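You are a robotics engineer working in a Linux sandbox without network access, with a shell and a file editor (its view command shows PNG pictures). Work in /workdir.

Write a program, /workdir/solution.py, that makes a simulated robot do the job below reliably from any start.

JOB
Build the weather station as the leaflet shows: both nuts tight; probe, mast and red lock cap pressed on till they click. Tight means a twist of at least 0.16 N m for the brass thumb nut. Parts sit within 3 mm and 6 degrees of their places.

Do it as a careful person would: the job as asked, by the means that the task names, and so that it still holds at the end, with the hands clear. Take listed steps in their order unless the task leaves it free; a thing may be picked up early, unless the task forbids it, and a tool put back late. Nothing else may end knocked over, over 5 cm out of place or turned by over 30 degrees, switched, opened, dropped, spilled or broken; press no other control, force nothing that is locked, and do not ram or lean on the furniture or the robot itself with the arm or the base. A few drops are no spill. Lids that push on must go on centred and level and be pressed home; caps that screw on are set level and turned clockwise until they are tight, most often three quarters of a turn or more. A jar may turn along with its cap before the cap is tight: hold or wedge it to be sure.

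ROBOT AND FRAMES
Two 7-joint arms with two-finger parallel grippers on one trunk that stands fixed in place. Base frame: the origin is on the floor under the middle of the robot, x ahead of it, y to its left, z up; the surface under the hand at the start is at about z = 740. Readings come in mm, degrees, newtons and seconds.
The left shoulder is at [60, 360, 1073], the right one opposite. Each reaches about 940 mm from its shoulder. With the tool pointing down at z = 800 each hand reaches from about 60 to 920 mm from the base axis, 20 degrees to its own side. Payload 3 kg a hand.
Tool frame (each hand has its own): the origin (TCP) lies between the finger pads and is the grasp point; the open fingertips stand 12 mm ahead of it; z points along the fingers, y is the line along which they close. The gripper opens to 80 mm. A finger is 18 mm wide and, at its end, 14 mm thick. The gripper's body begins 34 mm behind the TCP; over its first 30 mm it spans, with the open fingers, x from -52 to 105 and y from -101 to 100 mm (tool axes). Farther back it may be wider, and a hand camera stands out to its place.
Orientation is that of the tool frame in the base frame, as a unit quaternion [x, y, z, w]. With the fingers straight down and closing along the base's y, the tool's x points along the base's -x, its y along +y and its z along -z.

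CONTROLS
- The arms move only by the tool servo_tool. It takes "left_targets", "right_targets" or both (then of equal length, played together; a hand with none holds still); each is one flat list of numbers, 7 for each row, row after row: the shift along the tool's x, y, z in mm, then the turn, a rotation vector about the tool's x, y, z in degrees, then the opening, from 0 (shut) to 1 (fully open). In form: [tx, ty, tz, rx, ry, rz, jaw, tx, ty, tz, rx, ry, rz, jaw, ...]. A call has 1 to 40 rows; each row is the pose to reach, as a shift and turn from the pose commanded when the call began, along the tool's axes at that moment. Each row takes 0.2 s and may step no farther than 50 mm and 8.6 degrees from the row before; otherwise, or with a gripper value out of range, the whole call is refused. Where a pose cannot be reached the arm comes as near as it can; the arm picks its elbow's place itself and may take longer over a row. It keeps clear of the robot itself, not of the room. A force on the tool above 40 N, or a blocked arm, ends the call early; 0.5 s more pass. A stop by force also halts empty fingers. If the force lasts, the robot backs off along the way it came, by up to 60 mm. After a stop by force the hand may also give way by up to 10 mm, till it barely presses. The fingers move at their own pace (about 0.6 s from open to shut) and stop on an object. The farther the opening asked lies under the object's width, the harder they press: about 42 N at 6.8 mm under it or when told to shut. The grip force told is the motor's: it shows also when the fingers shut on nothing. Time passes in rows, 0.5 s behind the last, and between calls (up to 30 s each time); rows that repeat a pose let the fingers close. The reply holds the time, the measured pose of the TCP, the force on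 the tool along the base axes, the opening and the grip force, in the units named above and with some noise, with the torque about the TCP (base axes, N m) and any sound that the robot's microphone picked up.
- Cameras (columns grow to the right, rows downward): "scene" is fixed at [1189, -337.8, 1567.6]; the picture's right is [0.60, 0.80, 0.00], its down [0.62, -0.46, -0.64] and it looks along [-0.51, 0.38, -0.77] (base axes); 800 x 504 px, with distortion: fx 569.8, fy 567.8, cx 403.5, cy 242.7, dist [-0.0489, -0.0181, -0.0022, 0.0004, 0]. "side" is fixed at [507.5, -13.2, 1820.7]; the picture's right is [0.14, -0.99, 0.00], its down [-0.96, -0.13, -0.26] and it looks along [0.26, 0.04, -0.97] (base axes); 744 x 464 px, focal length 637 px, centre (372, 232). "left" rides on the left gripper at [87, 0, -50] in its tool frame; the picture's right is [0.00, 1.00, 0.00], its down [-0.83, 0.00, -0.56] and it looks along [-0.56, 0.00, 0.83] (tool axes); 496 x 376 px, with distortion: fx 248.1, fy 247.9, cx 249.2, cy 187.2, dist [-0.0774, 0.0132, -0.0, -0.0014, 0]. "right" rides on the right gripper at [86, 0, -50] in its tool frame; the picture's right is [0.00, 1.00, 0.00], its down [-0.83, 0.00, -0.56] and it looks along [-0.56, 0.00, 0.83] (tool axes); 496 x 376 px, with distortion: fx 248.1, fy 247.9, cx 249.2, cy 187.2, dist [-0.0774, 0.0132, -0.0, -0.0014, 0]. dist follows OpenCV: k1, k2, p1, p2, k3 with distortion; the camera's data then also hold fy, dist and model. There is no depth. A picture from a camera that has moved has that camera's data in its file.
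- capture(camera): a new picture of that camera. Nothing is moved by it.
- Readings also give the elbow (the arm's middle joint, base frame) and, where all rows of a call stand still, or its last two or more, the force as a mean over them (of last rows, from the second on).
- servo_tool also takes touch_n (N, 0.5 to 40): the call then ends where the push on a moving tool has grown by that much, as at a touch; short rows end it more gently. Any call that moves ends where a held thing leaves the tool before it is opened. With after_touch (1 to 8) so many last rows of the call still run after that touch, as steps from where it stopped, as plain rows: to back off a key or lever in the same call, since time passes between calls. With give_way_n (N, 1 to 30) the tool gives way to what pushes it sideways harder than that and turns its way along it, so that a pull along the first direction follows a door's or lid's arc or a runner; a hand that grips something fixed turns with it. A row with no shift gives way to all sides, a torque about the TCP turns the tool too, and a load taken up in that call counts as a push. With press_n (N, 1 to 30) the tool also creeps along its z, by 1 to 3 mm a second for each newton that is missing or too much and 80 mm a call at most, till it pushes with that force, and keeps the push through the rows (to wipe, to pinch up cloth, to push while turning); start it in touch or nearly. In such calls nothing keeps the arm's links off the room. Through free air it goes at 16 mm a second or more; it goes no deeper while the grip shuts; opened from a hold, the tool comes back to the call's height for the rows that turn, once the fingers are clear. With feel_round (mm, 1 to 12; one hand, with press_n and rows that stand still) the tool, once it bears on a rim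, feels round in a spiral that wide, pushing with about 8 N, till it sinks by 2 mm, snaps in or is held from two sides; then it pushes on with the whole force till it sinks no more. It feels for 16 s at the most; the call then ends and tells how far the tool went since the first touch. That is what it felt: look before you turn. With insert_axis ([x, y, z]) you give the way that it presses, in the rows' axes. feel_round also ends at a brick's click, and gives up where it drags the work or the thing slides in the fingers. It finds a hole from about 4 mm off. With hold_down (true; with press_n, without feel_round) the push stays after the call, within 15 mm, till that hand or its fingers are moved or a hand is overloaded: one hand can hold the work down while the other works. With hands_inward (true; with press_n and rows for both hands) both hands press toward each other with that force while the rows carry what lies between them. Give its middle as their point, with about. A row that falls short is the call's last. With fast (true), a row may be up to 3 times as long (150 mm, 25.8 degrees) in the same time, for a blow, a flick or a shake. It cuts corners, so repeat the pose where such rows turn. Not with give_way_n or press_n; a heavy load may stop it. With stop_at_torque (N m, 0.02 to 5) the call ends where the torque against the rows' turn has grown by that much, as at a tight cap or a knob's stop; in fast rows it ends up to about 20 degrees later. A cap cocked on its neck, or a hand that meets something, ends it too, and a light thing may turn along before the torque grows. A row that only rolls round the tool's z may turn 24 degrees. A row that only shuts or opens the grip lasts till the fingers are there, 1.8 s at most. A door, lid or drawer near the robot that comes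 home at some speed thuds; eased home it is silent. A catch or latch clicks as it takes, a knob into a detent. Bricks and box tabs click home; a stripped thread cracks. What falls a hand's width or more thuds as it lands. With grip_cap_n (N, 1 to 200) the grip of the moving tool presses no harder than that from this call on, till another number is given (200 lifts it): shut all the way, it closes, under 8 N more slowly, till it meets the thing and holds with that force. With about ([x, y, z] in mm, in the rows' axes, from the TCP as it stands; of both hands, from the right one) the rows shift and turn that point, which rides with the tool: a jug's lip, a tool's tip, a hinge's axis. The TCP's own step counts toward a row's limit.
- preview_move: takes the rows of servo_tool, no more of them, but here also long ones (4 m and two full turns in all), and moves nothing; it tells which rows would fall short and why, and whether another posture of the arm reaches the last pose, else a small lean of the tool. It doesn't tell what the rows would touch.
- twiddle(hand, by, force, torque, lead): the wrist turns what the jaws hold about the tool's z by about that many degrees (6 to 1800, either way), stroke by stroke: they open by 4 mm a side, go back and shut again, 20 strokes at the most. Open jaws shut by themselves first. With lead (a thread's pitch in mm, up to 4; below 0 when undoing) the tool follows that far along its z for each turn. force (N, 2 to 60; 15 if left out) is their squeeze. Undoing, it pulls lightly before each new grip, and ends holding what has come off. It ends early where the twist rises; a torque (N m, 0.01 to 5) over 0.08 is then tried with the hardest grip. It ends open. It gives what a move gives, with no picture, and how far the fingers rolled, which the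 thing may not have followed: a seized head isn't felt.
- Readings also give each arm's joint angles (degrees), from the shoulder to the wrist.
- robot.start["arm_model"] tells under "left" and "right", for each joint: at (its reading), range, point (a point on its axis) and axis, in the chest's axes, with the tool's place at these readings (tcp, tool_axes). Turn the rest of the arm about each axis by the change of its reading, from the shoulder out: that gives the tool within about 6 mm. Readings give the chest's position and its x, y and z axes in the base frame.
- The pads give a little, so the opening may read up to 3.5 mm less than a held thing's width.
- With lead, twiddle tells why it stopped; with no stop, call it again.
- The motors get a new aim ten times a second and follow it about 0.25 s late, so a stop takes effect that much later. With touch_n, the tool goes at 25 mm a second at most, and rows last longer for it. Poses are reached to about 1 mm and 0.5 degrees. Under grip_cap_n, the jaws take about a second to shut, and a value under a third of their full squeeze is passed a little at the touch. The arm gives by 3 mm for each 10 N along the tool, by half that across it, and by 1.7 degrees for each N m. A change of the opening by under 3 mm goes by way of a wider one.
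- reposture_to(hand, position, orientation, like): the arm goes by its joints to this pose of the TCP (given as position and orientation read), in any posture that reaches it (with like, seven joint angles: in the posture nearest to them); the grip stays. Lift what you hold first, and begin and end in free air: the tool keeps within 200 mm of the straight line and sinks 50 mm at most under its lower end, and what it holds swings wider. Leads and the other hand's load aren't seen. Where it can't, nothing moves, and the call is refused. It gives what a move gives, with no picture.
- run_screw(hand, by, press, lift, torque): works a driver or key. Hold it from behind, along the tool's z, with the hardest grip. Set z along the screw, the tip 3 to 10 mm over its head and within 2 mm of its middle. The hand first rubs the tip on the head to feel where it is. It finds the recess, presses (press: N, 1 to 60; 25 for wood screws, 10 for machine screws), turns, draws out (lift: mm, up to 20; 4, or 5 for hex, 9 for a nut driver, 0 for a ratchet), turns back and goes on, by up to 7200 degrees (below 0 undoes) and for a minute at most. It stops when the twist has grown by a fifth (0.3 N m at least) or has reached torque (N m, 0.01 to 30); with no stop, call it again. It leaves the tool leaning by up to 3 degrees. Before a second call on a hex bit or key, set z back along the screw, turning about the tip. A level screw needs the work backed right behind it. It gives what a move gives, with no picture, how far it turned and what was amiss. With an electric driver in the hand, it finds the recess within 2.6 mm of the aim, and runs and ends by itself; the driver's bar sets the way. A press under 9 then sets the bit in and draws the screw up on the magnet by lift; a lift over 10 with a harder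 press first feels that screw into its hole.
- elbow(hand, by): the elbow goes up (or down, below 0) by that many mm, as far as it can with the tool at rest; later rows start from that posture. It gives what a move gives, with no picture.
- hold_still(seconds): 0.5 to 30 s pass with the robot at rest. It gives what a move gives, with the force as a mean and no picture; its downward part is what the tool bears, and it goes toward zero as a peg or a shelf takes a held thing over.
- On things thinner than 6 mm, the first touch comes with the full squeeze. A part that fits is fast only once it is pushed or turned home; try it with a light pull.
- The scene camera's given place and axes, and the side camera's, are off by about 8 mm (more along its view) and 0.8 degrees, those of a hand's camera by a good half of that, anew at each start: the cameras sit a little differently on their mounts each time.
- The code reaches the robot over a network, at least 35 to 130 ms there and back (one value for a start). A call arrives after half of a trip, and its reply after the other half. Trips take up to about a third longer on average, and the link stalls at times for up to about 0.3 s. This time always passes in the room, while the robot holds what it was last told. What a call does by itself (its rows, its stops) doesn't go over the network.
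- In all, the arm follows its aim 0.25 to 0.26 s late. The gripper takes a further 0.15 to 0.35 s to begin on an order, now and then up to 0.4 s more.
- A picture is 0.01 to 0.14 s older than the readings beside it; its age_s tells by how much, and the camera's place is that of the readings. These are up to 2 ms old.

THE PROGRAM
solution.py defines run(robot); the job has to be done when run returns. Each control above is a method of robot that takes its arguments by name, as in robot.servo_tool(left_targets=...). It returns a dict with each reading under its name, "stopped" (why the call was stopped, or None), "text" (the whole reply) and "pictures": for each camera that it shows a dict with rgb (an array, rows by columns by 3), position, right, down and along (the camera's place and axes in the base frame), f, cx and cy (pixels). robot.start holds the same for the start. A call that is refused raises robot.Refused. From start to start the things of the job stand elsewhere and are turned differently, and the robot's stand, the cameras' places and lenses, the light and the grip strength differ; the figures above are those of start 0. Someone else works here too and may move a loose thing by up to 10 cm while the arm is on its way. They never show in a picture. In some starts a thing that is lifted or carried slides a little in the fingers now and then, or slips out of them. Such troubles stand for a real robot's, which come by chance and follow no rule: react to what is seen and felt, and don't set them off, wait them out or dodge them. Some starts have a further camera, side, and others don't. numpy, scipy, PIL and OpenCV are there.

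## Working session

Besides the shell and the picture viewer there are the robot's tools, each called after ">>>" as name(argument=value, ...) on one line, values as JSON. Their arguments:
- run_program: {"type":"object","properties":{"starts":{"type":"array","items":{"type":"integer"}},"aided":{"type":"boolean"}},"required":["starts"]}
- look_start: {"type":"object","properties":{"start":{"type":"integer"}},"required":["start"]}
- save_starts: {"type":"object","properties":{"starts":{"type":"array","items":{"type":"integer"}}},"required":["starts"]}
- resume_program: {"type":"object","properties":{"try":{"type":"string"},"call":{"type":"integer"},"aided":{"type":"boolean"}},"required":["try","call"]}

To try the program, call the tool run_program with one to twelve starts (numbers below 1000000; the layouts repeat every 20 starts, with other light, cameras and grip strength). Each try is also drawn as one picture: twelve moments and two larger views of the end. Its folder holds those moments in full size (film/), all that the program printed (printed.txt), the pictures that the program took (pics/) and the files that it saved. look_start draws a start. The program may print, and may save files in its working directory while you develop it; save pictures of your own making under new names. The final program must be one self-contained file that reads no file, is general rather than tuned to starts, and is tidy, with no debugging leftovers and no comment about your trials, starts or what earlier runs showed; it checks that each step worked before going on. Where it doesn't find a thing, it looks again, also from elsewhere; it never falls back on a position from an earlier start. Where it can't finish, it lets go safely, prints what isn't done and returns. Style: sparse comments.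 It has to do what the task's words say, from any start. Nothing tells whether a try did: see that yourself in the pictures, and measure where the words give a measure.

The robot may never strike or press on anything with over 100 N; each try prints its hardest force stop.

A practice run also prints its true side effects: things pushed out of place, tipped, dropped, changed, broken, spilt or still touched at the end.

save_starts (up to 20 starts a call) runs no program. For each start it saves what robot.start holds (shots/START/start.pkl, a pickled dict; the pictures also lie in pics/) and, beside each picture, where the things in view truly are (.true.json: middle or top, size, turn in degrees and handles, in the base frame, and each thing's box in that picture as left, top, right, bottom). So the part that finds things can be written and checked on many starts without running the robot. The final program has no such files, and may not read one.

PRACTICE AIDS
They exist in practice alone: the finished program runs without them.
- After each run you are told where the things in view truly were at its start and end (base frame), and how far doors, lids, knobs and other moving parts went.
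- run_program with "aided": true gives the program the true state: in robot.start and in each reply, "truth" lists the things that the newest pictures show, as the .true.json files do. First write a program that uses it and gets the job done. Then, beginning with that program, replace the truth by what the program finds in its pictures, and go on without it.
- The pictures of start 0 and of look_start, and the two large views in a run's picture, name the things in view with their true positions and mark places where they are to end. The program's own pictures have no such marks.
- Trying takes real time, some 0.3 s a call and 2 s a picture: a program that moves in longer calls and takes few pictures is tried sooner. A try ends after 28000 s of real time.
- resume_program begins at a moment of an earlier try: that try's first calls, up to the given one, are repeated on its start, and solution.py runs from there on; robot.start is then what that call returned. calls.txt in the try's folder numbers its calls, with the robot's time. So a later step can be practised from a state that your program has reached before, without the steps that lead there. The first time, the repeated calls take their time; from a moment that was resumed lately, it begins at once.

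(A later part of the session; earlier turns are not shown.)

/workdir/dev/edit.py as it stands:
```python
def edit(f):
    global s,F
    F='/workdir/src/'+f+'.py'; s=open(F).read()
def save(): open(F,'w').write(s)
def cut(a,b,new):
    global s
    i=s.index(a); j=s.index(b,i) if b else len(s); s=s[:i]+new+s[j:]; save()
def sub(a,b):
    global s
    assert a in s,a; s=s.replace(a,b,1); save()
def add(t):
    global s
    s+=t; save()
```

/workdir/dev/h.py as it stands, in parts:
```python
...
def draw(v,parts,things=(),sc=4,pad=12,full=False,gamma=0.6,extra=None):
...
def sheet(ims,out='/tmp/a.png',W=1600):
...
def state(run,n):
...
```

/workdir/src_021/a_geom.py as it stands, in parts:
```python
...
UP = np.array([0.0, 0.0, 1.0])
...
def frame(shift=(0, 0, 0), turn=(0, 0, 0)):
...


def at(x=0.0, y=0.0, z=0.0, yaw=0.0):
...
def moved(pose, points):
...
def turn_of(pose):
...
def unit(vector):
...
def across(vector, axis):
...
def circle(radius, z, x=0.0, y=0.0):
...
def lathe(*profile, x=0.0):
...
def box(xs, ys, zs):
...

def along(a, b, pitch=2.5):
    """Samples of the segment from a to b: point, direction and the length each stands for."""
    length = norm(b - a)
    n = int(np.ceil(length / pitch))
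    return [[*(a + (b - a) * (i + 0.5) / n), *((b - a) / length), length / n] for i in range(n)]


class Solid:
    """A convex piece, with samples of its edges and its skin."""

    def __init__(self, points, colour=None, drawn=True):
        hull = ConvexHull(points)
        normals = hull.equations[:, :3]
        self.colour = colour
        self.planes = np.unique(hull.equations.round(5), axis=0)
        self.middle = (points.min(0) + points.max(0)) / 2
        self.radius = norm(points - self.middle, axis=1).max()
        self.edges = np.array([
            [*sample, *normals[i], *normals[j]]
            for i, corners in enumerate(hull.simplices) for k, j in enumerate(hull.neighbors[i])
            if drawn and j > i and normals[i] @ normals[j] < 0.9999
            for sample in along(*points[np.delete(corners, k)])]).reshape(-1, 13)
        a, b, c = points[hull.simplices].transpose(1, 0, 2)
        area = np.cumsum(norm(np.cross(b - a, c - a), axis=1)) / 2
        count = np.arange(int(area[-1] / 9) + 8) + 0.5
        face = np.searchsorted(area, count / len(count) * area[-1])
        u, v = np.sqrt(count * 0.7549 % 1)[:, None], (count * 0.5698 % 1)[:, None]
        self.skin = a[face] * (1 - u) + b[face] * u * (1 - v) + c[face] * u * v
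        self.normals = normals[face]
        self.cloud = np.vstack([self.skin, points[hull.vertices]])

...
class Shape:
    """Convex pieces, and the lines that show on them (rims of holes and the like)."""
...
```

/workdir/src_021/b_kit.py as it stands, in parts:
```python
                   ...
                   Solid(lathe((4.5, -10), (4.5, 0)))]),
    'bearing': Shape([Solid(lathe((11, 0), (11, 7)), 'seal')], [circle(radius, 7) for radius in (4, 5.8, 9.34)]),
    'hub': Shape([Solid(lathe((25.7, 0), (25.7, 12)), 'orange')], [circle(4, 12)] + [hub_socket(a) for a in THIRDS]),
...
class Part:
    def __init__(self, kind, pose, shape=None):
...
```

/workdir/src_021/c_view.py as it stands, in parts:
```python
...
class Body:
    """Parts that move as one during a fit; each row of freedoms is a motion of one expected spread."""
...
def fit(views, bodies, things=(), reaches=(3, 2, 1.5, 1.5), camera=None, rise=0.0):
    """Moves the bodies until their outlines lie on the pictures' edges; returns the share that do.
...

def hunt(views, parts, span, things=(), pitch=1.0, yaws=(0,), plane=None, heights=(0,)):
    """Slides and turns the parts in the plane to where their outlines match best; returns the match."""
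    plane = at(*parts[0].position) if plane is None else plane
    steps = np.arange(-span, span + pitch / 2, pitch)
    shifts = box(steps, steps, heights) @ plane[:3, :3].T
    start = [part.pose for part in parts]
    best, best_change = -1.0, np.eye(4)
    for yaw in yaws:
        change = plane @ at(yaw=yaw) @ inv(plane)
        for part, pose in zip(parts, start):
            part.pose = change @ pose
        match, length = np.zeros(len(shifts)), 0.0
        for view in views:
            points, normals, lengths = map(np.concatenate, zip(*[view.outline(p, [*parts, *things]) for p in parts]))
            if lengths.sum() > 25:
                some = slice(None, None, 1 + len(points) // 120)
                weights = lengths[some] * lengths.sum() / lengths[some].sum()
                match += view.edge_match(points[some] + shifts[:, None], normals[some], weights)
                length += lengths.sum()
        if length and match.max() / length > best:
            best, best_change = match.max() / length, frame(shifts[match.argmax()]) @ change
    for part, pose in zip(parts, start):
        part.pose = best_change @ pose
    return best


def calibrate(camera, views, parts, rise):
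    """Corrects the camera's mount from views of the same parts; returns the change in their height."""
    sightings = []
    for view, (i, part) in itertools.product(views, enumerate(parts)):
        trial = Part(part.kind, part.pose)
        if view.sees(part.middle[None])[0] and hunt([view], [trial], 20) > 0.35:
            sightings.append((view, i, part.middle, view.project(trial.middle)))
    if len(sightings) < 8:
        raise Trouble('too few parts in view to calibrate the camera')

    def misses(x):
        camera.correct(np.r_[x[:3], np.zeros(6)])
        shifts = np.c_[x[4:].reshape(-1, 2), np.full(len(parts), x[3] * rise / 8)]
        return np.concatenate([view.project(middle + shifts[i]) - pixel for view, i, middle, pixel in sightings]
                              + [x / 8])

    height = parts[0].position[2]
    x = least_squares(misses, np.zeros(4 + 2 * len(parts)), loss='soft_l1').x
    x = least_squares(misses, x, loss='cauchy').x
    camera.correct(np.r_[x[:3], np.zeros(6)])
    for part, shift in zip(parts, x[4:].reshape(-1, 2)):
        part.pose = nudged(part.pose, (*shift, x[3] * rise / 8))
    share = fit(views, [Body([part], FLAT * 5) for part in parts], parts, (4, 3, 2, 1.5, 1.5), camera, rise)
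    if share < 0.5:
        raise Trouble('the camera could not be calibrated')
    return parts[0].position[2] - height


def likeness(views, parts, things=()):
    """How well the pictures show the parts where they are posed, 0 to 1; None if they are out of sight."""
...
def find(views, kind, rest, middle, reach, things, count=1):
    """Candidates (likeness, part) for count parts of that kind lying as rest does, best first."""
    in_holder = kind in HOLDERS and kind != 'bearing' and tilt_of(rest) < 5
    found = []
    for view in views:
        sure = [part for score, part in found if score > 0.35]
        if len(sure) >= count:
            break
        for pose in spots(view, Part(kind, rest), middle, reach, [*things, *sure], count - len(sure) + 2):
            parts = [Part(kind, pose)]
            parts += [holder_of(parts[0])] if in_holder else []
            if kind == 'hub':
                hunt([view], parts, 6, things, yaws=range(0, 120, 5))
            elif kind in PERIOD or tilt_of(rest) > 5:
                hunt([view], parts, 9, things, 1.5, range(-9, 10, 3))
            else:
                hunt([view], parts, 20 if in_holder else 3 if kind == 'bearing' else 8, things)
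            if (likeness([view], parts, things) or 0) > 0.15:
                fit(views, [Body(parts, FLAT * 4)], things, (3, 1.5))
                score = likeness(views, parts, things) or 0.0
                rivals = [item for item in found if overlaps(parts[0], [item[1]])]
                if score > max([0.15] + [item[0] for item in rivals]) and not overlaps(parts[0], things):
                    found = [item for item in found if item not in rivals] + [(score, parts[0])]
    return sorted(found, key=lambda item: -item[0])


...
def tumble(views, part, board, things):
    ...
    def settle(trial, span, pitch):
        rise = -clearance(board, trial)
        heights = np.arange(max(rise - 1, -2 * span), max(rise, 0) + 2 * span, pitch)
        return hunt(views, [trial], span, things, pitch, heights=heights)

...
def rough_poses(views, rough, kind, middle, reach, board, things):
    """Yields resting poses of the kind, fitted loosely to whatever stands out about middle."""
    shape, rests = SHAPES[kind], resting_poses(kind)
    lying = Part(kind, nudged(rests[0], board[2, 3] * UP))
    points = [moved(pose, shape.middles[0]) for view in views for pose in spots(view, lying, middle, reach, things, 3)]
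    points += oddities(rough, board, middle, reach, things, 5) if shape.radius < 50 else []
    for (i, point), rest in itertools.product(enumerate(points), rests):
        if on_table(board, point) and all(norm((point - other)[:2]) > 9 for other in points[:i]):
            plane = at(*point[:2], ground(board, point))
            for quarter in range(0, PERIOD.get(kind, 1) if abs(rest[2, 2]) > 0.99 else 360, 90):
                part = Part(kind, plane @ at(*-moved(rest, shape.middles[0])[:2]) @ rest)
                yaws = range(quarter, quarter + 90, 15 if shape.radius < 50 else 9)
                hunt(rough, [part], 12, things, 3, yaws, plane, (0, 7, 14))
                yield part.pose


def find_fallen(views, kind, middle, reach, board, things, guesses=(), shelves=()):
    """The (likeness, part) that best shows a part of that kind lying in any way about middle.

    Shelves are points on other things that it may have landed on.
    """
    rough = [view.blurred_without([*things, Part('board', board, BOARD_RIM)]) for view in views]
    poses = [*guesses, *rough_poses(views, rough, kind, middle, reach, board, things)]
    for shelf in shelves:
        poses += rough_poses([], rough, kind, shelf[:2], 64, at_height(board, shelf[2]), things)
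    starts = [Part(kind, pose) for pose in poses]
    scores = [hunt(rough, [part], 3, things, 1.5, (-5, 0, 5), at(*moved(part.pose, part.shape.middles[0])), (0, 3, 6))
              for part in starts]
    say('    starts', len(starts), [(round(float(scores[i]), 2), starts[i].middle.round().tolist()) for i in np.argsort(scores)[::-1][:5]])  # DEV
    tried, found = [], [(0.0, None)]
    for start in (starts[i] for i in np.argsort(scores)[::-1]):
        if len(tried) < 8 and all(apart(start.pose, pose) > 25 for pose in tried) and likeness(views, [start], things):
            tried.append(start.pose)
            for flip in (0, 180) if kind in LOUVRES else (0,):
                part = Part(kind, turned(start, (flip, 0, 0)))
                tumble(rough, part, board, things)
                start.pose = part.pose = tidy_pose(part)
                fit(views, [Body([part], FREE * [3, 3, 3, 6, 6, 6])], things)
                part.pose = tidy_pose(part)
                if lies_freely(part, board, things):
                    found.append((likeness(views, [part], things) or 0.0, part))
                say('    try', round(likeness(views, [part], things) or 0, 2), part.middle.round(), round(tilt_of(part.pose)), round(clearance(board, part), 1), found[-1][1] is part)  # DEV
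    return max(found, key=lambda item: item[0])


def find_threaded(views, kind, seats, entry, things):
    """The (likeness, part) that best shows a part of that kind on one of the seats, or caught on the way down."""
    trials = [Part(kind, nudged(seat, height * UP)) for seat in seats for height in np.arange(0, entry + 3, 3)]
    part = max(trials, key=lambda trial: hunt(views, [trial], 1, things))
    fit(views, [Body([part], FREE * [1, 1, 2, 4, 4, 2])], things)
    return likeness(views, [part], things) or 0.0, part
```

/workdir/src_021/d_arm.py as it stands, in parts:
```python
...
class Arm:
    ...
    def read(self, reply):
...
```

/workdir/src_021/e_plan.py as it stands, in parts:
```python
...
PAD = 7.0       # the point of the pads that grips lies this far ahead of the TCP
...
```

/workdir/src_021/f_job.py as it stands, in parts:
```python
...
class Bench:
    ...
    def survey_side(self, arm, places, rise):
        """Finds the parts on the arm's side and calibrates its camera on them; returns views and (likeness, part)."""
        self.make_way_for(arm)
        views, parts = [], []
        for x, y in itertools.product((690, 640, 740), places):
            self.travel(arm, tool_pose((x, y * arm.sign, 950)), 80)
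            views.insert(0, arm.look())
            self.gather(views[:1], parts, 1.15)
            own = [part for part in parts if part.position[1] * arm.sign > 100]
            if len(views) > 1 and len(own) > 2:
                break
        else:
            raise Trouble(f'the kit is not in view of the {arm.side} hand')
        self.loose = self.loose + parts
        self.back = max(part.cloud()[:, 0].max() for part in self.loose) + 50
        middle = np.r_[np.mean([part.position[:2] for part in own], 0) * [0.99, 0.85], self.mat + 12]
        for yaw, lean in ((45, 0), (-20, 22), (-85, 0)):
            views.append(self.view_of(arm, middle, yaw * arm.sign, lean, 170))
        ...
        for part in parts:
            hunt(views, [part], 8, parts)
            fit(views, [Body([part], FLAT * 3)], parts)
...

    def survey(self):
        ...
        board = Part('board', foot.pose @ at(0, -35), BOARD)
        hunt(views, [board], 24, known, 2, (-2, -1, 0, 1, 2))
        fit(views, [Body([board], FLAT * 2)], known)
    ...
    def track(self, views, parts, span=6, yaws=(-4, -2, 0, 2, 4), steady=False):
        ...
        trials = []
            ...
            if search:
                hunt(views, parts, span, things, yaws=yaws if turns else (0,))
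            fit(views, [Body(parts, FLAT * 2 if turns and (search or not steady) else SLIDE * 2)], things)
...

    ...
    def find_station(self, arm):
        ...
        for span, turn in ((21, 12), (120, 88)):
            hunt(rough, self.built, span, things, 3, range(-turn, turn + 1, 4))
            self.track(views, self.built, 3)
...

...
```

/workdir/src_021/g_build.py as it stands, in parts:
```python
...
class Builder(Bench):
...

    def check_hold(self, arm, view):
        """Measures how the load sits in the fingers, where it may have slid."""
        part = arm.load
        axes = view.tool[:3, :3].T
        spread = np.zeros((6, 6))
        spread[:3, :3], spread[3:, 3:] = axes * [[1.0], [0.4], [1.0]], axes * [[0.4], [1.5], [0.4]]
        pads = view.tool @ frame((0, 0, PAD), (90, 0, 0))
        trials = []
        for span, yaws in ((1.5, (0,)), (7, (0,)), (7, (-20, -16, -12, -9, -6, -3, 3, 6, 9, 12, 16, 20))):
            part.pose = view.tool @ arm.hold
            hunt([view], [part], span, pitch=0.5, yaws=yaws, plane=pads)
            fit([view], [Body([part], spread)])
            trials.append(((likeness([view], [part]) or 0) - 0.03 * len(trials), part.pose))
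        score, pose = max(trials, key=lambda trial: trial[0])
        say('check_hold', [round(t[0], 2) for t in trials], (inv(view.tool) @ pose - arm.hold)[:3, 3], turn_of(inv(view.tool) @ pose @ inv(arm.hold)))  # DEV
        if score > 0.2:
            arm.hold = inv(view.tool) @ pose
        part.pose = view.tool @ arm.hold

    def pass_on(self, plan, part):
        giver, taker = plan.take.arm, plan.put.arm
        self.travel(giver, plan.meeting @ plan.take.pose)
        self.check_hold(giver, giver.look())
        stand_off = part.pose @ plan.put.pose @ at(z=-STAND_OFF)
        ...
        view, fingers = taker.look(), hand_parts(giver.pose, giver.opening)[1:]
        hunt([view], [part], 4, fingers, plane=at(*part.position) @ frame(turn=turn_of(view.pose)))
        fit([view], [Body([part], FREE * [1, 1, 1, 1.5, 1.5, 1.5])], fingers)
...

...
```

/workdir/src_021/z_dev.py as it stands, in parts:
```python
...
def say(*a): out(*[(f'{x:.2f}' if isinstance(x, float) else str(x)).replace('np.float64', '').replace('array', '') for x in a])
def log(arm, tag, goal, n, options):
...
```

```bash
cd /workdir/dev; cat > /tmp/e.py <<'E'
exec(open('/workdir/dev/edit.py').read())
edit('a_geom')
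sub('''def along(a, b, pitch=2.5):''','''def lattice(span, pitch=1.0, heights=(0,)):
    steps = np.arange(-span, span + pitch / 2, pitch)
    return box(steps, steps, heights)


def along(a, b, pitch=2.5):''')
sub('''    def __init__(self, points, colour=None, drawn=True):''','''    def __init__(self, points, colour=None, drawn=True, rim_coloured=True):''')
sub('''        self.normals = normals[face]
''','''        self.normals = normals[face] * (rim_coloured | (np.abs(normals[face, 2:]) > 0.9))
''')
edit('b_kit')
sub('''    'bearing': Shape([Solid(lathe((11, 0), (11, 7)), 'seal')], [circle(radius, 7) for radius in (4, 5.8, 9.34)]),''',
'''    'bearing': Shape([Solid(lathe((11, 0), (11, 7)), 'seal', rim_coloured=False)],
                     [circle(radius, 7) for radius in (4, 5.8, 9.34)]),''')
edit('c_view')
cut('def hunt(','    start = [part.pose','''def hunt(views, parts, shifts, things=(), yaws=(0,), pivot=None):
    """Shifts the parts, and turns them about the pivot's z, to where their outlines match best; returns the match."""
    pivot = at(*parts[0].position) if pivot is None else pivot
''')
sub('change = plane @ at(yaw=yaw) @ inv(plane)','change = pivot @ at(yaw=yaw) @ inv(pivot)')
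sub('hunt([view], [trial], 20)','hunt([view], [trial], lattice(20))')
sub('hunt([view], parts, 6, things, yaws=range(0, 120, 5))','hunt([view], parts, lattice(6), things, range(0, 120, 5))')
sub('hunt([view], parts, 9, things, 1.5, range(-9, 10, 3))','hunt([view], parts, lattice(9, 1.5), things, range(-9, 10, 3))')
sub("hunt([view], parts, 20 if in_holder else 3 if kind == 'bearing' else 8, things)","hunt([view], parts, lattice(20 if in_holder else 3 if kind == 'bearing' else 8), things)")
sub('hunt(views, [trial], span, things, pitch, heights=heights)','hunt(views, [trial], lattice(span, pitch, heights), things)')
sub('hunt(rough, [part], 12, things, 3, yaws, plane, (0, 7, 14))','hunt(rough, [part], lattice(12, 3, (0, 7, 14)), things, yaws, plane)')
sub('''hunt(rough, [part], 3, things, 1.5, (-5, 0, 5), at(*moved(part.pose, part.shape.middles[0])), (0, 3, 6))
              for part in starts]''','''hunt(rough, [part], lattice(3, 1.5, (0, 3, 6)), things, (-5, 0, 5),
                   at(*moved(part.pose, part.shape.middles[0]))) for part in starts]''')
sub('hunt(views, [trial], 1, things)','hunt(views, [trial], lattice(1), things)')
edit('f_job')
sub('hunt(views, [part], 8, parts)','hunt(views, [part], lattice(8), parts)')
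sub('hunt(views, [board], 24, known, 2, (-2, -1, 0, 1, 2))','hunt(views, [board], lattice(24, 2), known, (-2, -1, 0, 1, 2))')
sub('hunt(views, parts, span, things, yaws=yaws if turns else (0,))','hunt(views, parts, lattice(span), things, yaws if turns else (0,))')
sub('hunt(rough, self.built, span, things, 3, range(-turn, turn + 1, 4))','hunt(rough, self.built, lattice(span, 3), things, range(-turn, turn + 1, 4))')
edit('g_build')
sub('hunt([view], [part], 4, fingers, plane=at(*part.position) @ frame(turn=turn_of(view.pose)))','hunt([view], [part], lattice(4) @ view.pose[:3, :3].T, fingers)')
cut('    def check_hold','    def pass_on','''    def check_hold(self, arm, view):
        """Measures how the load sits in the fingers: as it was gripped, slid down, or swung about the pads.

        The picture tells little about its distance from the camera, so that is left alone.
        """
        part, pads = arm.load, view.tool @ frame((0, 0, PAD), (90, 0, 0))
        closing = pads[:3, 2]
        sideways, down = unit(np.cross(closing, part.middle - view.eye)), unit(across(-UP, closing))
        swing = np.r_[np.radians(np.cross(closing, part.position - pads[:3, 3])), closing]
        trials = []
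        for way, shifts, swings in ((sideways, np.arange(-1.5, 2, 0.5), (0,)), (down, np.arange(0, 10, 0.5), (0,)),
                                    (down, np.arange(0, 10, 0.5), range(-24, 25, 2))):
            part.pose = view.tool @ arm.hold
            hunt([view], [part], box(shifts, (-0.5, 0, 0.5), (0,)) @ [way, closing, UP], yaws=swings, pivot=pads)
            fit([view], [Body([part], [[*way, 0, 0, 0], [*closing * 0.4, 0, 0, 0], swing * (len(swings) > 1)])])
            trials.append(((likeness([view], [part]) or 0) - 0.06 * len(trials), part.pose))
        score, pose = max(trials, key=lambda trial: trial[0])
        say('check_hold', [round(t[0], 2) for t in trials], (inv(view.tool) @ pose - arm.hold)[:3, 3], turn_of(inv(view.tool) @ pose @ inv(arm.hold)))  # DEV
        if score > 0.2:
            arm.hold = inv(view.tool) @ pose
        part.pose = view.tool @ arm.hold

''')
E
python3 /tmp/e.py
cat > t21.py <<'E'
exec(open('/workdir/dev/h.py').read())
import types,re,collections
ims=[]; by=collections.defaultdict(list)
for f in sorted(glob.glob('/workdir/runs/021*/log.txt')):
    run=f.split('/')[3]; first=False
    for l in open(f):
        if l.startswith('hold'): first=True
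        if l.startswith('  pic'): n=int(l.split()[1])
        if l.startswith('check_hold') and first:
            first=False
            v,s=state(run,n); p=s['held'][0]; arm=types.SimpleNamespace(load=p,hold=s['load'][1]); h0=arm.hold
            msg=[]; say=lambda *a: msg.extend(a)
            Builder.check_hold(None,arm,v)
            d,r=msg[2],msg[3]; by[p.kind].append(np.r_[d,r,[float(x) for x in msg[1]]])
            if norm(d)>1.5 or norm(r)>2 or (p.kind=='cap'):
                print(run,n,p.kind,[float(x) for x in msg[1]],d,r)
                ims.append(draw(v,[p],[p],3,15,gamma=.7))
for k,v in by.items(): v=np.array(v); print(k,len(v),'med',np.median(v,0),'mad',1.5*np.median(abs(v-np.median(v,0)),0)[:3])
sheet(ims,W=1500)
E
timeout 550 python3 -u t21.py
```

```text
021_start1 14 probe [0.49, 0.44, 0.49] [-2.33 -0.35  1.36] [-0.   -4.54 -0.  ]
021_start1 54 bearing [0.0, -0.06, 0.5] [ 0.24 -0.2  -0.18] [0.   2.03 0.  ]
021_start1 105 cap [0.37, 0.28, 0.46] [-1.79 -0.48 -0.23] [ 0.   -5.19 -0.  ]
021_start11 63 cap [0.57, 0.44, 0.63] [-1.   -0.25 -0.34] [ 0.   -2.71  0.  ]
021_start15 26 plate [0.4, 0.49, 0.35] [ 0.01 -0.03 -1.5 ] [ 0.  0. -0.]
021_start15 57 cup [0.55, 0.25, 0.48] [-1.08  0.26 -1.15] [-0.  0. -0.]
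021_start15 67 cap [0.59, 0.35, 0.64] [-1.67 -0.12 -0.52] [-0.   -4.64 -0.  ]
021_start19 74 cap [0.52, 0.45, 0.71] [-1.8   0.06  0.13] [ 0.   -4.95  0.  ]
021_start5 65 cup [0.16, 0.32, 0.45] [-2.22  0.42  3.  ] [ -0.   -17.49   0.  ]
021_start5 68 cup [0.44, 0.37, 0.45] [ 2.61 -0.09  8.77] [-0.   11.82 -0.  ]
021_start5 79 cap [0.46, 0.28, 0.63] [-3.35  0.06 -0.27] [-0.   -9.49 -0.  ]
probe 8 med [-0.41 -0.41 -0.32 -0.    0.   -0.    0.61  0.55  0.45] mad [0.22 0.41 0.27]
plate 39 med [-0.03  0.04 -0.06  0.   -0.   -0.    0.59  0.53  0.49] mad [0.07 0.21 0.17]
roof 8 med [ 0.06 -0.01  0.09  0.   -0.   -0.    0.67  0.6   0.55] mad [0.19 0.16 0.26]
nut 16 med [ 0.03 -0.04  0.04  0.   -0.    0.    0.55  0.49  0.43] mad [0.18 0.21 0.23]
mast 8 med [-0.56 -0.17 -0.73  0.    0.    0.    0.45  0.36  0.32] mad [0.15 0.33 0.24]
bearing 7 med [-0.22 -0.2  -0.32  0.    0.    0.    0.61  0.5   0.5 ] mad [0.35 0.25 0.28]
hub 6 med [-0.46 -0.1  -0.65  0.    0.   -0.    0.48  0.38  0.27] mad [0.15 0.15 0.18]
cup 18 med [-0.2  -0.08 -0.15 -0.   -0.   -0.    0.49  0.4   0.43] mad [0.52 0.18 0.51]
cap 5 med [-1.79 -0.12 -0.27  0.   -4.95 -0.    0.52  0.35  0.63] mad [0.18 0.26 0.09]
```

View /tmp/a.png

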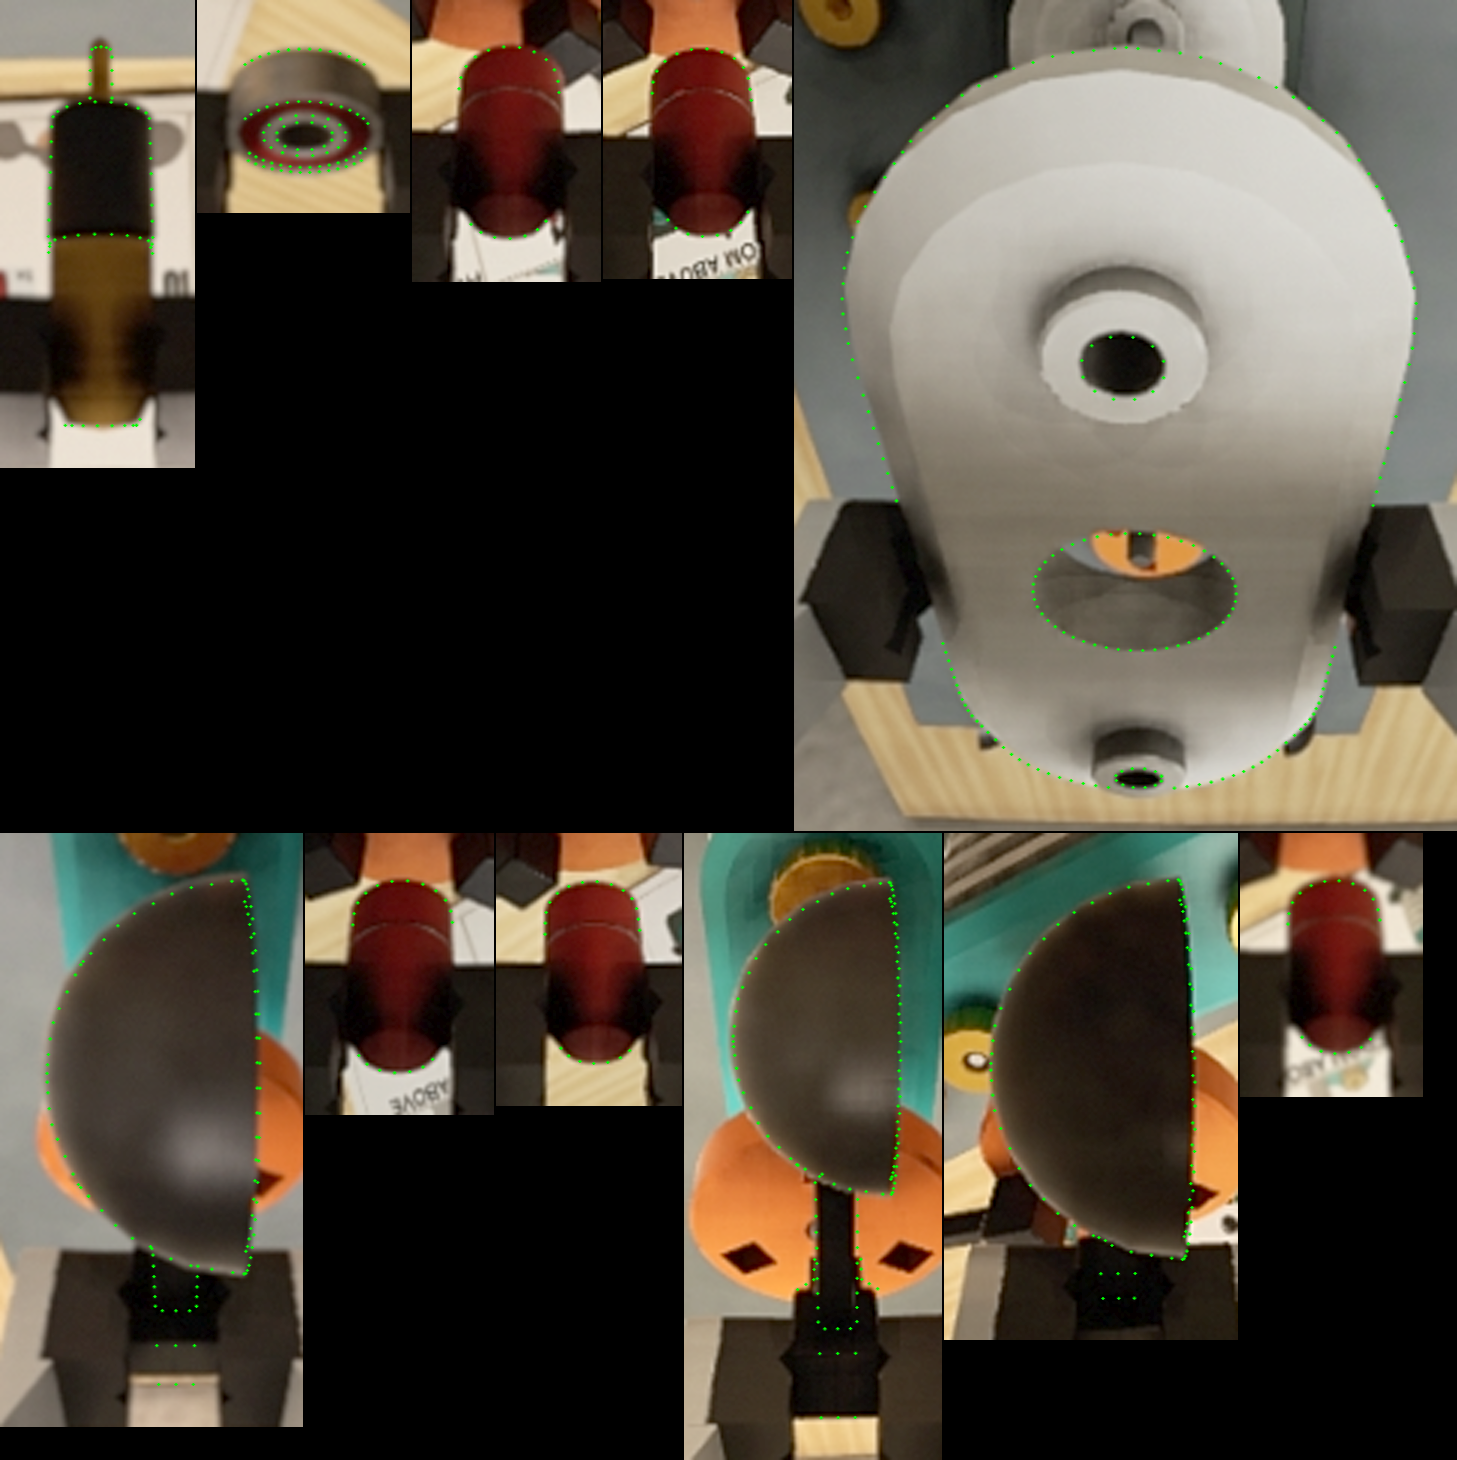

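```bash
cd /workdir; ls; wc -l src/*.py; cat src/a_geom.py src/b_kit.py
```

```text
build.py
dev
lg.sh
lib_dev.py
mont.py
pics
runs
shots
show.sh
solution.py
src
src_015
src_020
src_021
start0
  207 src/a_geom.py
  143 src/b_kit.py
  479 src/c_view.py
  166 src/d_arm.py
  294 src/e_plan.py
  240 src/f_job.py
  359 src/g_build.py
   32 src/z_dev.py
 1920 total
"""Builds the weather station: probe, louvre plates, roof, nuts, mast, bearing, hub, cups and cap.

The hand cameras are calibrated on the kit itself, and parts are found by fitting their outlines
to the pictures. Lengths are in mm, angles in degrees, poses are 4x4 matrices.
"""
import collections
import copy
import functools
import itertools

import cv2
import numpy as np
from numpy.linalg import inv, norm
from scipy.optimize import least_squares
from scipy.spatial import ConvexHull, cKDTree
from scipy.spatial.transform import Rotation

UP = np.array([0.0, 0.0, 1.0])


class Trouble(Exception):
    """A step did not work out."""


class Stuck(Exception):
    """There is no point in trying again."""


# ---------------------------------------------------------------- geometry

def frame(shift=(0, 0, 0), turn=(0, 0, 0)):
    pose = np.eye(4)
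    pose[:3, :3] = Rotation.from_rotvec(turn, degrees=True).as_matrix()
    pose[:3, 3] = shift
    return pose


def at(x=0.0, y=0.0, z=0.0, yaw=0.0):
    return frame((x, y, z), (0, 0, yaw))


def tool_pose(position, yaw=0.0, lean=0.0):
    """Fingers down, then leant towards the heading yaw; the camera trails behind."""
    return at(*position, yaw) @ frame(turn=(0, 180 - lean, 0))


def moved(pose, points):
    return points @ pose[:3, :3].T + pose[:3, 3]


def nudged(pose, shift=(0, 0, 0), turn=(0, 0, 0)):
    """The pose shifted, and turned about its own origin, along the base axes."""
    result = frame(pose[:3, 3] + shift, turn)
    result[:3, :3] = result[:3, :3] @ pose[:3, :3]
    return result


def turn_of(pose):
    return Rotation.from_matrix(pose[:3, :3]).as_rotvec(degrees=True)


def yaw_of(pose):
    return np.degrees(np.arctan2(pose[1, 0] - pose[0, 1], pose[0, 0] + pose[1, 1]))


def tilt_of(pose):
    return np.degrees(np.arccos(np.clip(pose[2, 2], -1, 1)))


def wrap(angle, period=360.0):
    return (angle + period / 2) % period - period / 2


def unit(vector):
    return vector / (norm(vector) + 1e-9)


def across(vector, axis):
    return vector - axis * (vector @ axis)


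def limited(vector, length):
    return vector * min(1.0, length / (norm(vector) + 1e-9))


def at_height(pose, height):
    return nudged(pose, (height - pose[2, 3]) * UP)


def levelled(pose):
    return at(*pose[:3, 3], yaw_of(pose))


def apart(a, b):
    """A distance between poses that counts a degree as a millimetre."""
    return norm(a[:3, 3] - b[:3, 3]) + np.degrees(np.arccos(np.clip(((a * b)[:3, :3].sum() - 1) / 2, -1, 1)))


def circle(radius, z, x=0.0, y=0.0):
    n = 4 * int(np.clip(2.5 + radius / 3, 3, 8))
    a = np.arange(n) * 2 * np.pi / n
    radius = radius / (1 - (np.pi / n) ** 2 / 3)
    return np.c_[x + radius * np.cos(a), y + radius * np.sin(a), np.full(n, z)]


def rounded(length, width, radius, z):
    ring = circle(radius, z)
    signs = [(1, 1), (-1, 1), (-1, -1), (1, -1)]
    quarter = len(ring) // 4
    return np.vstack([np.roll(ring, -i * quarter, 0)[:quarter + 1]
                      + [sx * (length / 2 - radius), sy * (width / 2 - radius), 0]
                      for i, (sx, sy) in enumerate(signs)])


def lathe(*profile, x=0.0):
    return np.vstack([circle(radius, z, x) for radius, z in profile])


def box(xs, ys, zs):
    return np.stack(np.meshgrid(xs, ys, zs, indexing='ij'), -1).reshape(-1, 3).astype(float)


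def lattice(span, pitch=1.0, heights=(0,)):
    steps = np.arange(-span, span + pitch / 2, pitch)
    return box(steps, steps, heights)


def along(a, b, pitch=2.5):
    """Samples of the segment from a to b: point, direction and the length each stands for."""
    length = norm(b - a)
    n = int(np.ceil(length / pitch))
    return [[*(a + (b - a) * (i + 0.5) / n), *((b - a) / length), length / n] for i in range(n)]


class Solid:
    """A convex piece, with samples of its edges and its skin."""

    def __init__(self, points, colour=None, drawn=True, rim_coloured=True):
        hull = ConvexHull(points)
        normals = hull.equations[:, :3]
        self.colour = colour
        self.planes = np.unique(hull.equations.round(5), axis=0)
        self.middle = (points.min(0) + points.max(0)) / 2
        self.radius = norm(points - self.middle, axis=1).max()
        self.edges = np.array([
            [*sample, *normals[i], *normals[j]]
            for i, corners in enumerate(hull.simplices) for k, j in enumerate(hull.neighbors[i])
            if drawn and j > i and normals[i] @ normals[j] < 0.9999
            for sample in along(*points[np.delete(corners, k)])]).reshape(-1, 13)
        a, b, c = points[hull.simplices].transpose(1, 0, 2)
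        area = np.cumsum(norm(np.cross(b - a, c - a), axis=1)) / 2
        count = np.arange(int(area[-1] / 9) + 8) + 0.5
        face = np.searchsorted(area, count / len(count) * area[-1])
        u, v = np.sqrt(count * 0.7549 % 1)[:, None], (count * 0.5698 % 1)[:, None]
        self.skin = a[face] * (1 - u) + b[face] * u * (1 - v) + c[face] * u * v
        self.normals = normals[face] * (rim_coloured | (np.abs(normals[face, 2:]) > 0.9))
        self.cloud = np.vstack([self.skin, points[hull.vertices]])

    def gap(self, points):
        return (points @ self.planes[:, :3].T + self.planes[:, 3]).max(1)

    def hides(self, points, eye, margin):
        start = points @ self.planes[:, :3].T + self.planes[:, 3] - margin
        rate = self.planes[:, :3] @ eye + self.planes[:, 3] - margin - start
        rate[np.abs(rate) < 1e-9] = 1e-9
        cut = -start / rate
        return np.where(rate < 0, cut, 0).max(1).clip(0) < np.where(rate > 0, cut, 1).min(1).clip(None, 1)


class Shape:
    """Convex pieces, and the lines that show on them (rims of holes and the like)."""

    def __init__(self, solids, marks=(), creased=False):
        self.solids = solids
        self.cloud = np.vstack([s.cloud for s in solids])
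        self.middle = (self.cloud.min(0) + self.cloud.max(0)) / 2
        self.radius = norm(self.cloud - self.middle, axis=1).max()
        self.middles = np.array([s.middle for s in solids])
        self.radii = np.array([s.radius for s in solids])
        self.edges = np.vstack([s.edges for s in solids])
        self.creases = creased & (np.abs((self.edges[:, 7:10] * self.edges[:, 10:]).sum(1)) < 0.01)
        self.marks = np.array([sample for loop in marks for a, b in zip(loop, np.roll(loop, -1, 0))
                               for sample in along(a, b)]).reshape(-1, 7)

    def outline(self, eye):
        sight = eye - self.edges[:, :3]
        one, other = ((sight * self.edges[:, i:i + 3]).sum(1) > 0 for i in (7, 10))
        return np.vstack([self.edges[(one != other) | (one & self.creases), :7], self.marks])

    def hides(self, points, eye, margin):
        hidden = np.zeros(len(points), bool)
        sight = points - eye
        towards = self.middles - eye
        aside = (towards ** 2).sum(1) - (sight @ towards.T) ** 2 / (sight ** 2).sum(1)[:, None]
        for solid, near in zip(self.solids, (aside < (self.radii + 2) ** 2).T):
            if near.any():
                hidden[near] |= solid.hides(points[near], eye, margin)
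        return hidden

    def gap(self, points):
        least = 30.0
        for solid in self.solids:
            near = points[norm(points - solid.middle, axis=1) < solid.radius + least]
            if len(near):
                least = min(least, solid.gap(near).min())
        return least


# ---------------------------------------------------------------- the kit and the hand

SPAN = 42.0         # rods, either side of the foot's middle
ROD_TOP = 139.0
SOCKET_RADIUS = 17.8
RODS = (-SPAN, SPAN)
THIRDS = (0, 120, -120)
BOWL = frame((46.5, -6.1, 7), (-90, 0, 0))


def cup_bowl():
    return moved(BOWL, lathe(*[(17.8 * np.cos(a), 17.8 * np.sin(a)) for a in np.radians([0, 18, 36, 54, 72, 86])]))


def hub_socket(angle):
    square = np.array([(1, 1, 0), (-1, 1, 0), (-1, -1, 0), (1, -1, 0)]) * 4.05
    return moved(at(yaw=angle) @ at(SOCKET_RADIUS, 0, 12), square)


def louvre():
    return np.vstack([rounded(129.6, 57.8, 28.8, 0), rounded(129.6, 57.8, 28.8, 7.5), rounded(119, 47, 23.4, 12)])


SHAPES = {
    'foot': Shape(
        [Solid(np.vstack([rounded(149, 84.4, 9.6, z) for z in (0, 14)]), 'green', drawn=False),
         Solid(lathe((7.9, 14), (7.9, 28)))]
        + [Solid(lathe((2.9, 30), (2.9, ROD_TOP - 1), (1.8, ROD_TOP), x=x)) for x in RODS]
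        + [Solid(lathe((6.5, 14), (6.5, 30), x=x), drawn=False) for x in RODS],
        [rounded(148.6, 84.2, 9.4, 14), circle(3.3, 28)]),
    'plate': Shape([Solid(louvre(), 'white')] + [Solid(lathe((7, 12), (7, 17), x=x), drawn=False) for x in RODS],
                   [circle(12.8, z) for z in (0, 12)] + [circle(3.7, z, x) for x in RODS for z in (0, 17)]),
    'roof': Shape([Solid(louvre(), 'teal')],
                  [circle(radius, z, x) for radius, x in ((5.1, 0), (3.6, -SPAN), (3.6, SPAN)) for z in (0, 12)]),
    'nut': Shape([Solid(lathe((11.1, 0), (11.1, 13.3)), 'brass')], [circle(11.05, 13.3), circle(3.85, 13.3)]),
    'probe': Shape([Solid(lathe((7.5, 19.6), (7.5, 39.7), (4.9, 44)), 'brass'),
                    Solid(lathe((7.6, 0), (7.6, 19.6)), 'black'),
                    Solid(lathe((1.75, -12), (1.75, 0)))]),
    'mast': Shape([Solid(lathe((8.8, 0), (8.8, 40)), 'steel'),
                   Solid(lathe((3.6, 40), (3.6, 61.7))),
                   Solid(lathe((2.3, 61.7), (2.3, 69), (1.7, 70))),
                   Solid(lathe((4.5, -10), (4.5, 0)))]),
    'bearing': Shape([Solid(lathe((11, 0), (11, 7)), 'seal', rim_coloured=False)],
                     [circle(radius, 7) for radius in (4, 5.8, 9.34)]),
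    'hub': Shape([Solid(lathe((25.7, 0), (25.7, 12)), 'orange')], [circle(4, 12)] + [hub_socket(a) for a in THIRDS]),
    'cup': Shape([Solid(cup_bowl(), 'black'),
                  Solid(box((-5.8, 5.8), (-5.8, 5.8), (0, 14)), 'black'),
                  Solid(box((5.8, 30), (-2.6, 2.6), (4.8, 9.4)), 'black'),
                  Solid(box((-3.65, 3.65), (-3.65, 3.65), (-10, 0)), 'black')],
                 [moved(BOWL, circle(16.1, 0))], creased=True),
    'cap': Shape([Solid(lathe((7.55, 0), (7.55, 19.6), (5.2, 24)), 'red')]),
}

HOLDERS = {
    'probe': Shape([Solid(lathe((11, -14), (11, 0)), 'wood')]),
    'mast': Shape([Solid(lathe((12.9, -12), (12.9, 0)), 'wood')]),
    'bearing': Shape([Solid(box((-5.5, 5.5), (-16, 16), (-6, 0)), 'wood')]),
    'cup': Shape([Solid(box((-9.1, 9.1), (-9.1, 9.1), (-18, 0)), 'wood')]),
}

HOLDER_HEIGHT = {'probe': 14, 'mast': 12, 'bearing': 6, 'cup': 18}
BOARD = Shape([Solid(box((-420, 420), (-150, 150), (-9, 0)), drawn=False)], [rounded(828, 288, 5, 0)])
BOARD_RIM = Shape(BOARD.solids, [rounded(828, 288, 5, 0), rounded(840, 300, 9, 0), rounded(840, 300, 9, -9)])
CLICKING = ('probe', 'mast', 'cap')
REVERSIBLE = {'nut': 13.3, 'bearing': 7, 'hub': 12}     # either side may be up; their thickness
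LOUVRES = ('plate', 'roof')
COUNT = {'roof': 1, 'plate': 5, 'foot': 1, 'hub': 1, 'cup': 3, 'cap': 1, 'bearing': 1, 'probe': 1, 'mast': 1, 'nut': 2}
PERIOD = {'foot': 180, 'plate': 180, 'roof': 180, 'hub': 120, 'cup': 360}     # the others are round

# The likeness from which on a part counts as seen; small and dark parts show fewer of their edges.
SURE = dict.fromkeys(COUNT, 0.3) | {'plate': 0.38, 'roof': 0.38, 'hub': 0.36, 'foot': 0.27, 'cup': 0.24, 'bearing': 0.19}

# Each colour is a measure of log(red / green), log(green / blue) and log brightness, taken
# relative to the mat, with the least value that a part of that colour shows.
COLOURS = {
    'white': (lambda a, b, v: v - 2 * np.maximum(b - 0.15, 0) - 2 * np.abs(a - 0.05), -0.9),
    'teal': (lambda a, b, v: -a, 0.3),
    'green': (lambda a, b, v: 4 * np.maximum(0.2 - np.abs(a + 0.2), 0), 0.1),
    'brass': (lambda a, b, v: b - 2 * np.maximum(a - 0.45, 0) + 2 * np.maximum(v - 0.5, 0), 0.25),
    'seal': (lambda a, b, v: a - b, 0.08),
    'red': (lambda a, b, v: a - b, 0.4),
    'orange': (lambda a, b, v: a + b / 2, 0.4),
    'black': (lambda a, b, v: -v, 0.2),
    'steel': (lambda a, b, v: 2 * np.minimum(a, 0.2) + np.minimum(-v, 0.5) - np.maximum(b - 0.4, 0), -0.6),
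    'wood': (lambda a, b, v: a + b, 0.2),
}

FINGER = Shape([Solid(box((-9, 9), (0, 14), (-6, 12)), drawn=False),
                Solid(np.vstack([box((-9, 9), (9, 15.5), (-6,)), box((-10.5, 10.5), (18, 26.5), (-23, -36))]),
                      drawn=False)])
PALM = Shape([Solid(np.vstack([box((-20, 20), (-101, 101), (-34,)), box((-27, 27), (-103, 103), (-67,)),
                               box((-32, 32), (-103, 103), (-105,))]), drawn=False),
              Solid(box((-52, -20), (-17, 17), (-45, -80)), drawn=False),
              Solid(box((72, 105), (-15, 15), (-34, -66)), drawn=False),
              Solid(np.vstack([box((25, 35), (-8, 8), (-78, -92)), box((80, 95), (-8, 8), (-55, -68))]), drawn=False),
              Solid(lathe((50, -100), (55, -260)), drawn=False)])


def finger_poses(tool, opening):
    return [tool @ at(0, opening / 2), tool @ at(0, -opening / 2, 0, 180)]


def hand_parts(tool, opening):
    return [Part('palm', tool, PALM)] + [Part('finger', pose, FINGER) for pose in finger_poses(tool, opening)]


class Part:
    def __init__(self, kind, pose, shape=None):
        self.kind = kind
        self.pose = pose
        self.shape = shape or SHAPES[kind]

    @property
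    def position(self):
        return self.pose[:3, 3]

    @property
    def middle(self):
        return moved(self.pose, self.shape.middle)

    def cloud(self):
        return moved(self.pose, self.shape.cloud)


def holder_of(part):
    return Part('holder', levelled(part.pose), HOLDERS[part.kind])


def ground(board, points):
    """The height of the mat or, beside it, of the table under the points."""
    return board[2, 3] - 9 * (np.abs(moved(inv(board), points)[..., :2]) > (421, 151)).any(-1)


def on_table(board, points):
    """Which points lie over the table, short of the leaflet."""
    x, y, _ = moved(inv(board), points).T
    return (np.abs(x) < 560) & (y > -205) & (y < 180)


def clearance(board, part):
    cloud = part.cloud()
    return (cloud[:, 2] - ground(board, cloud)).min()
```

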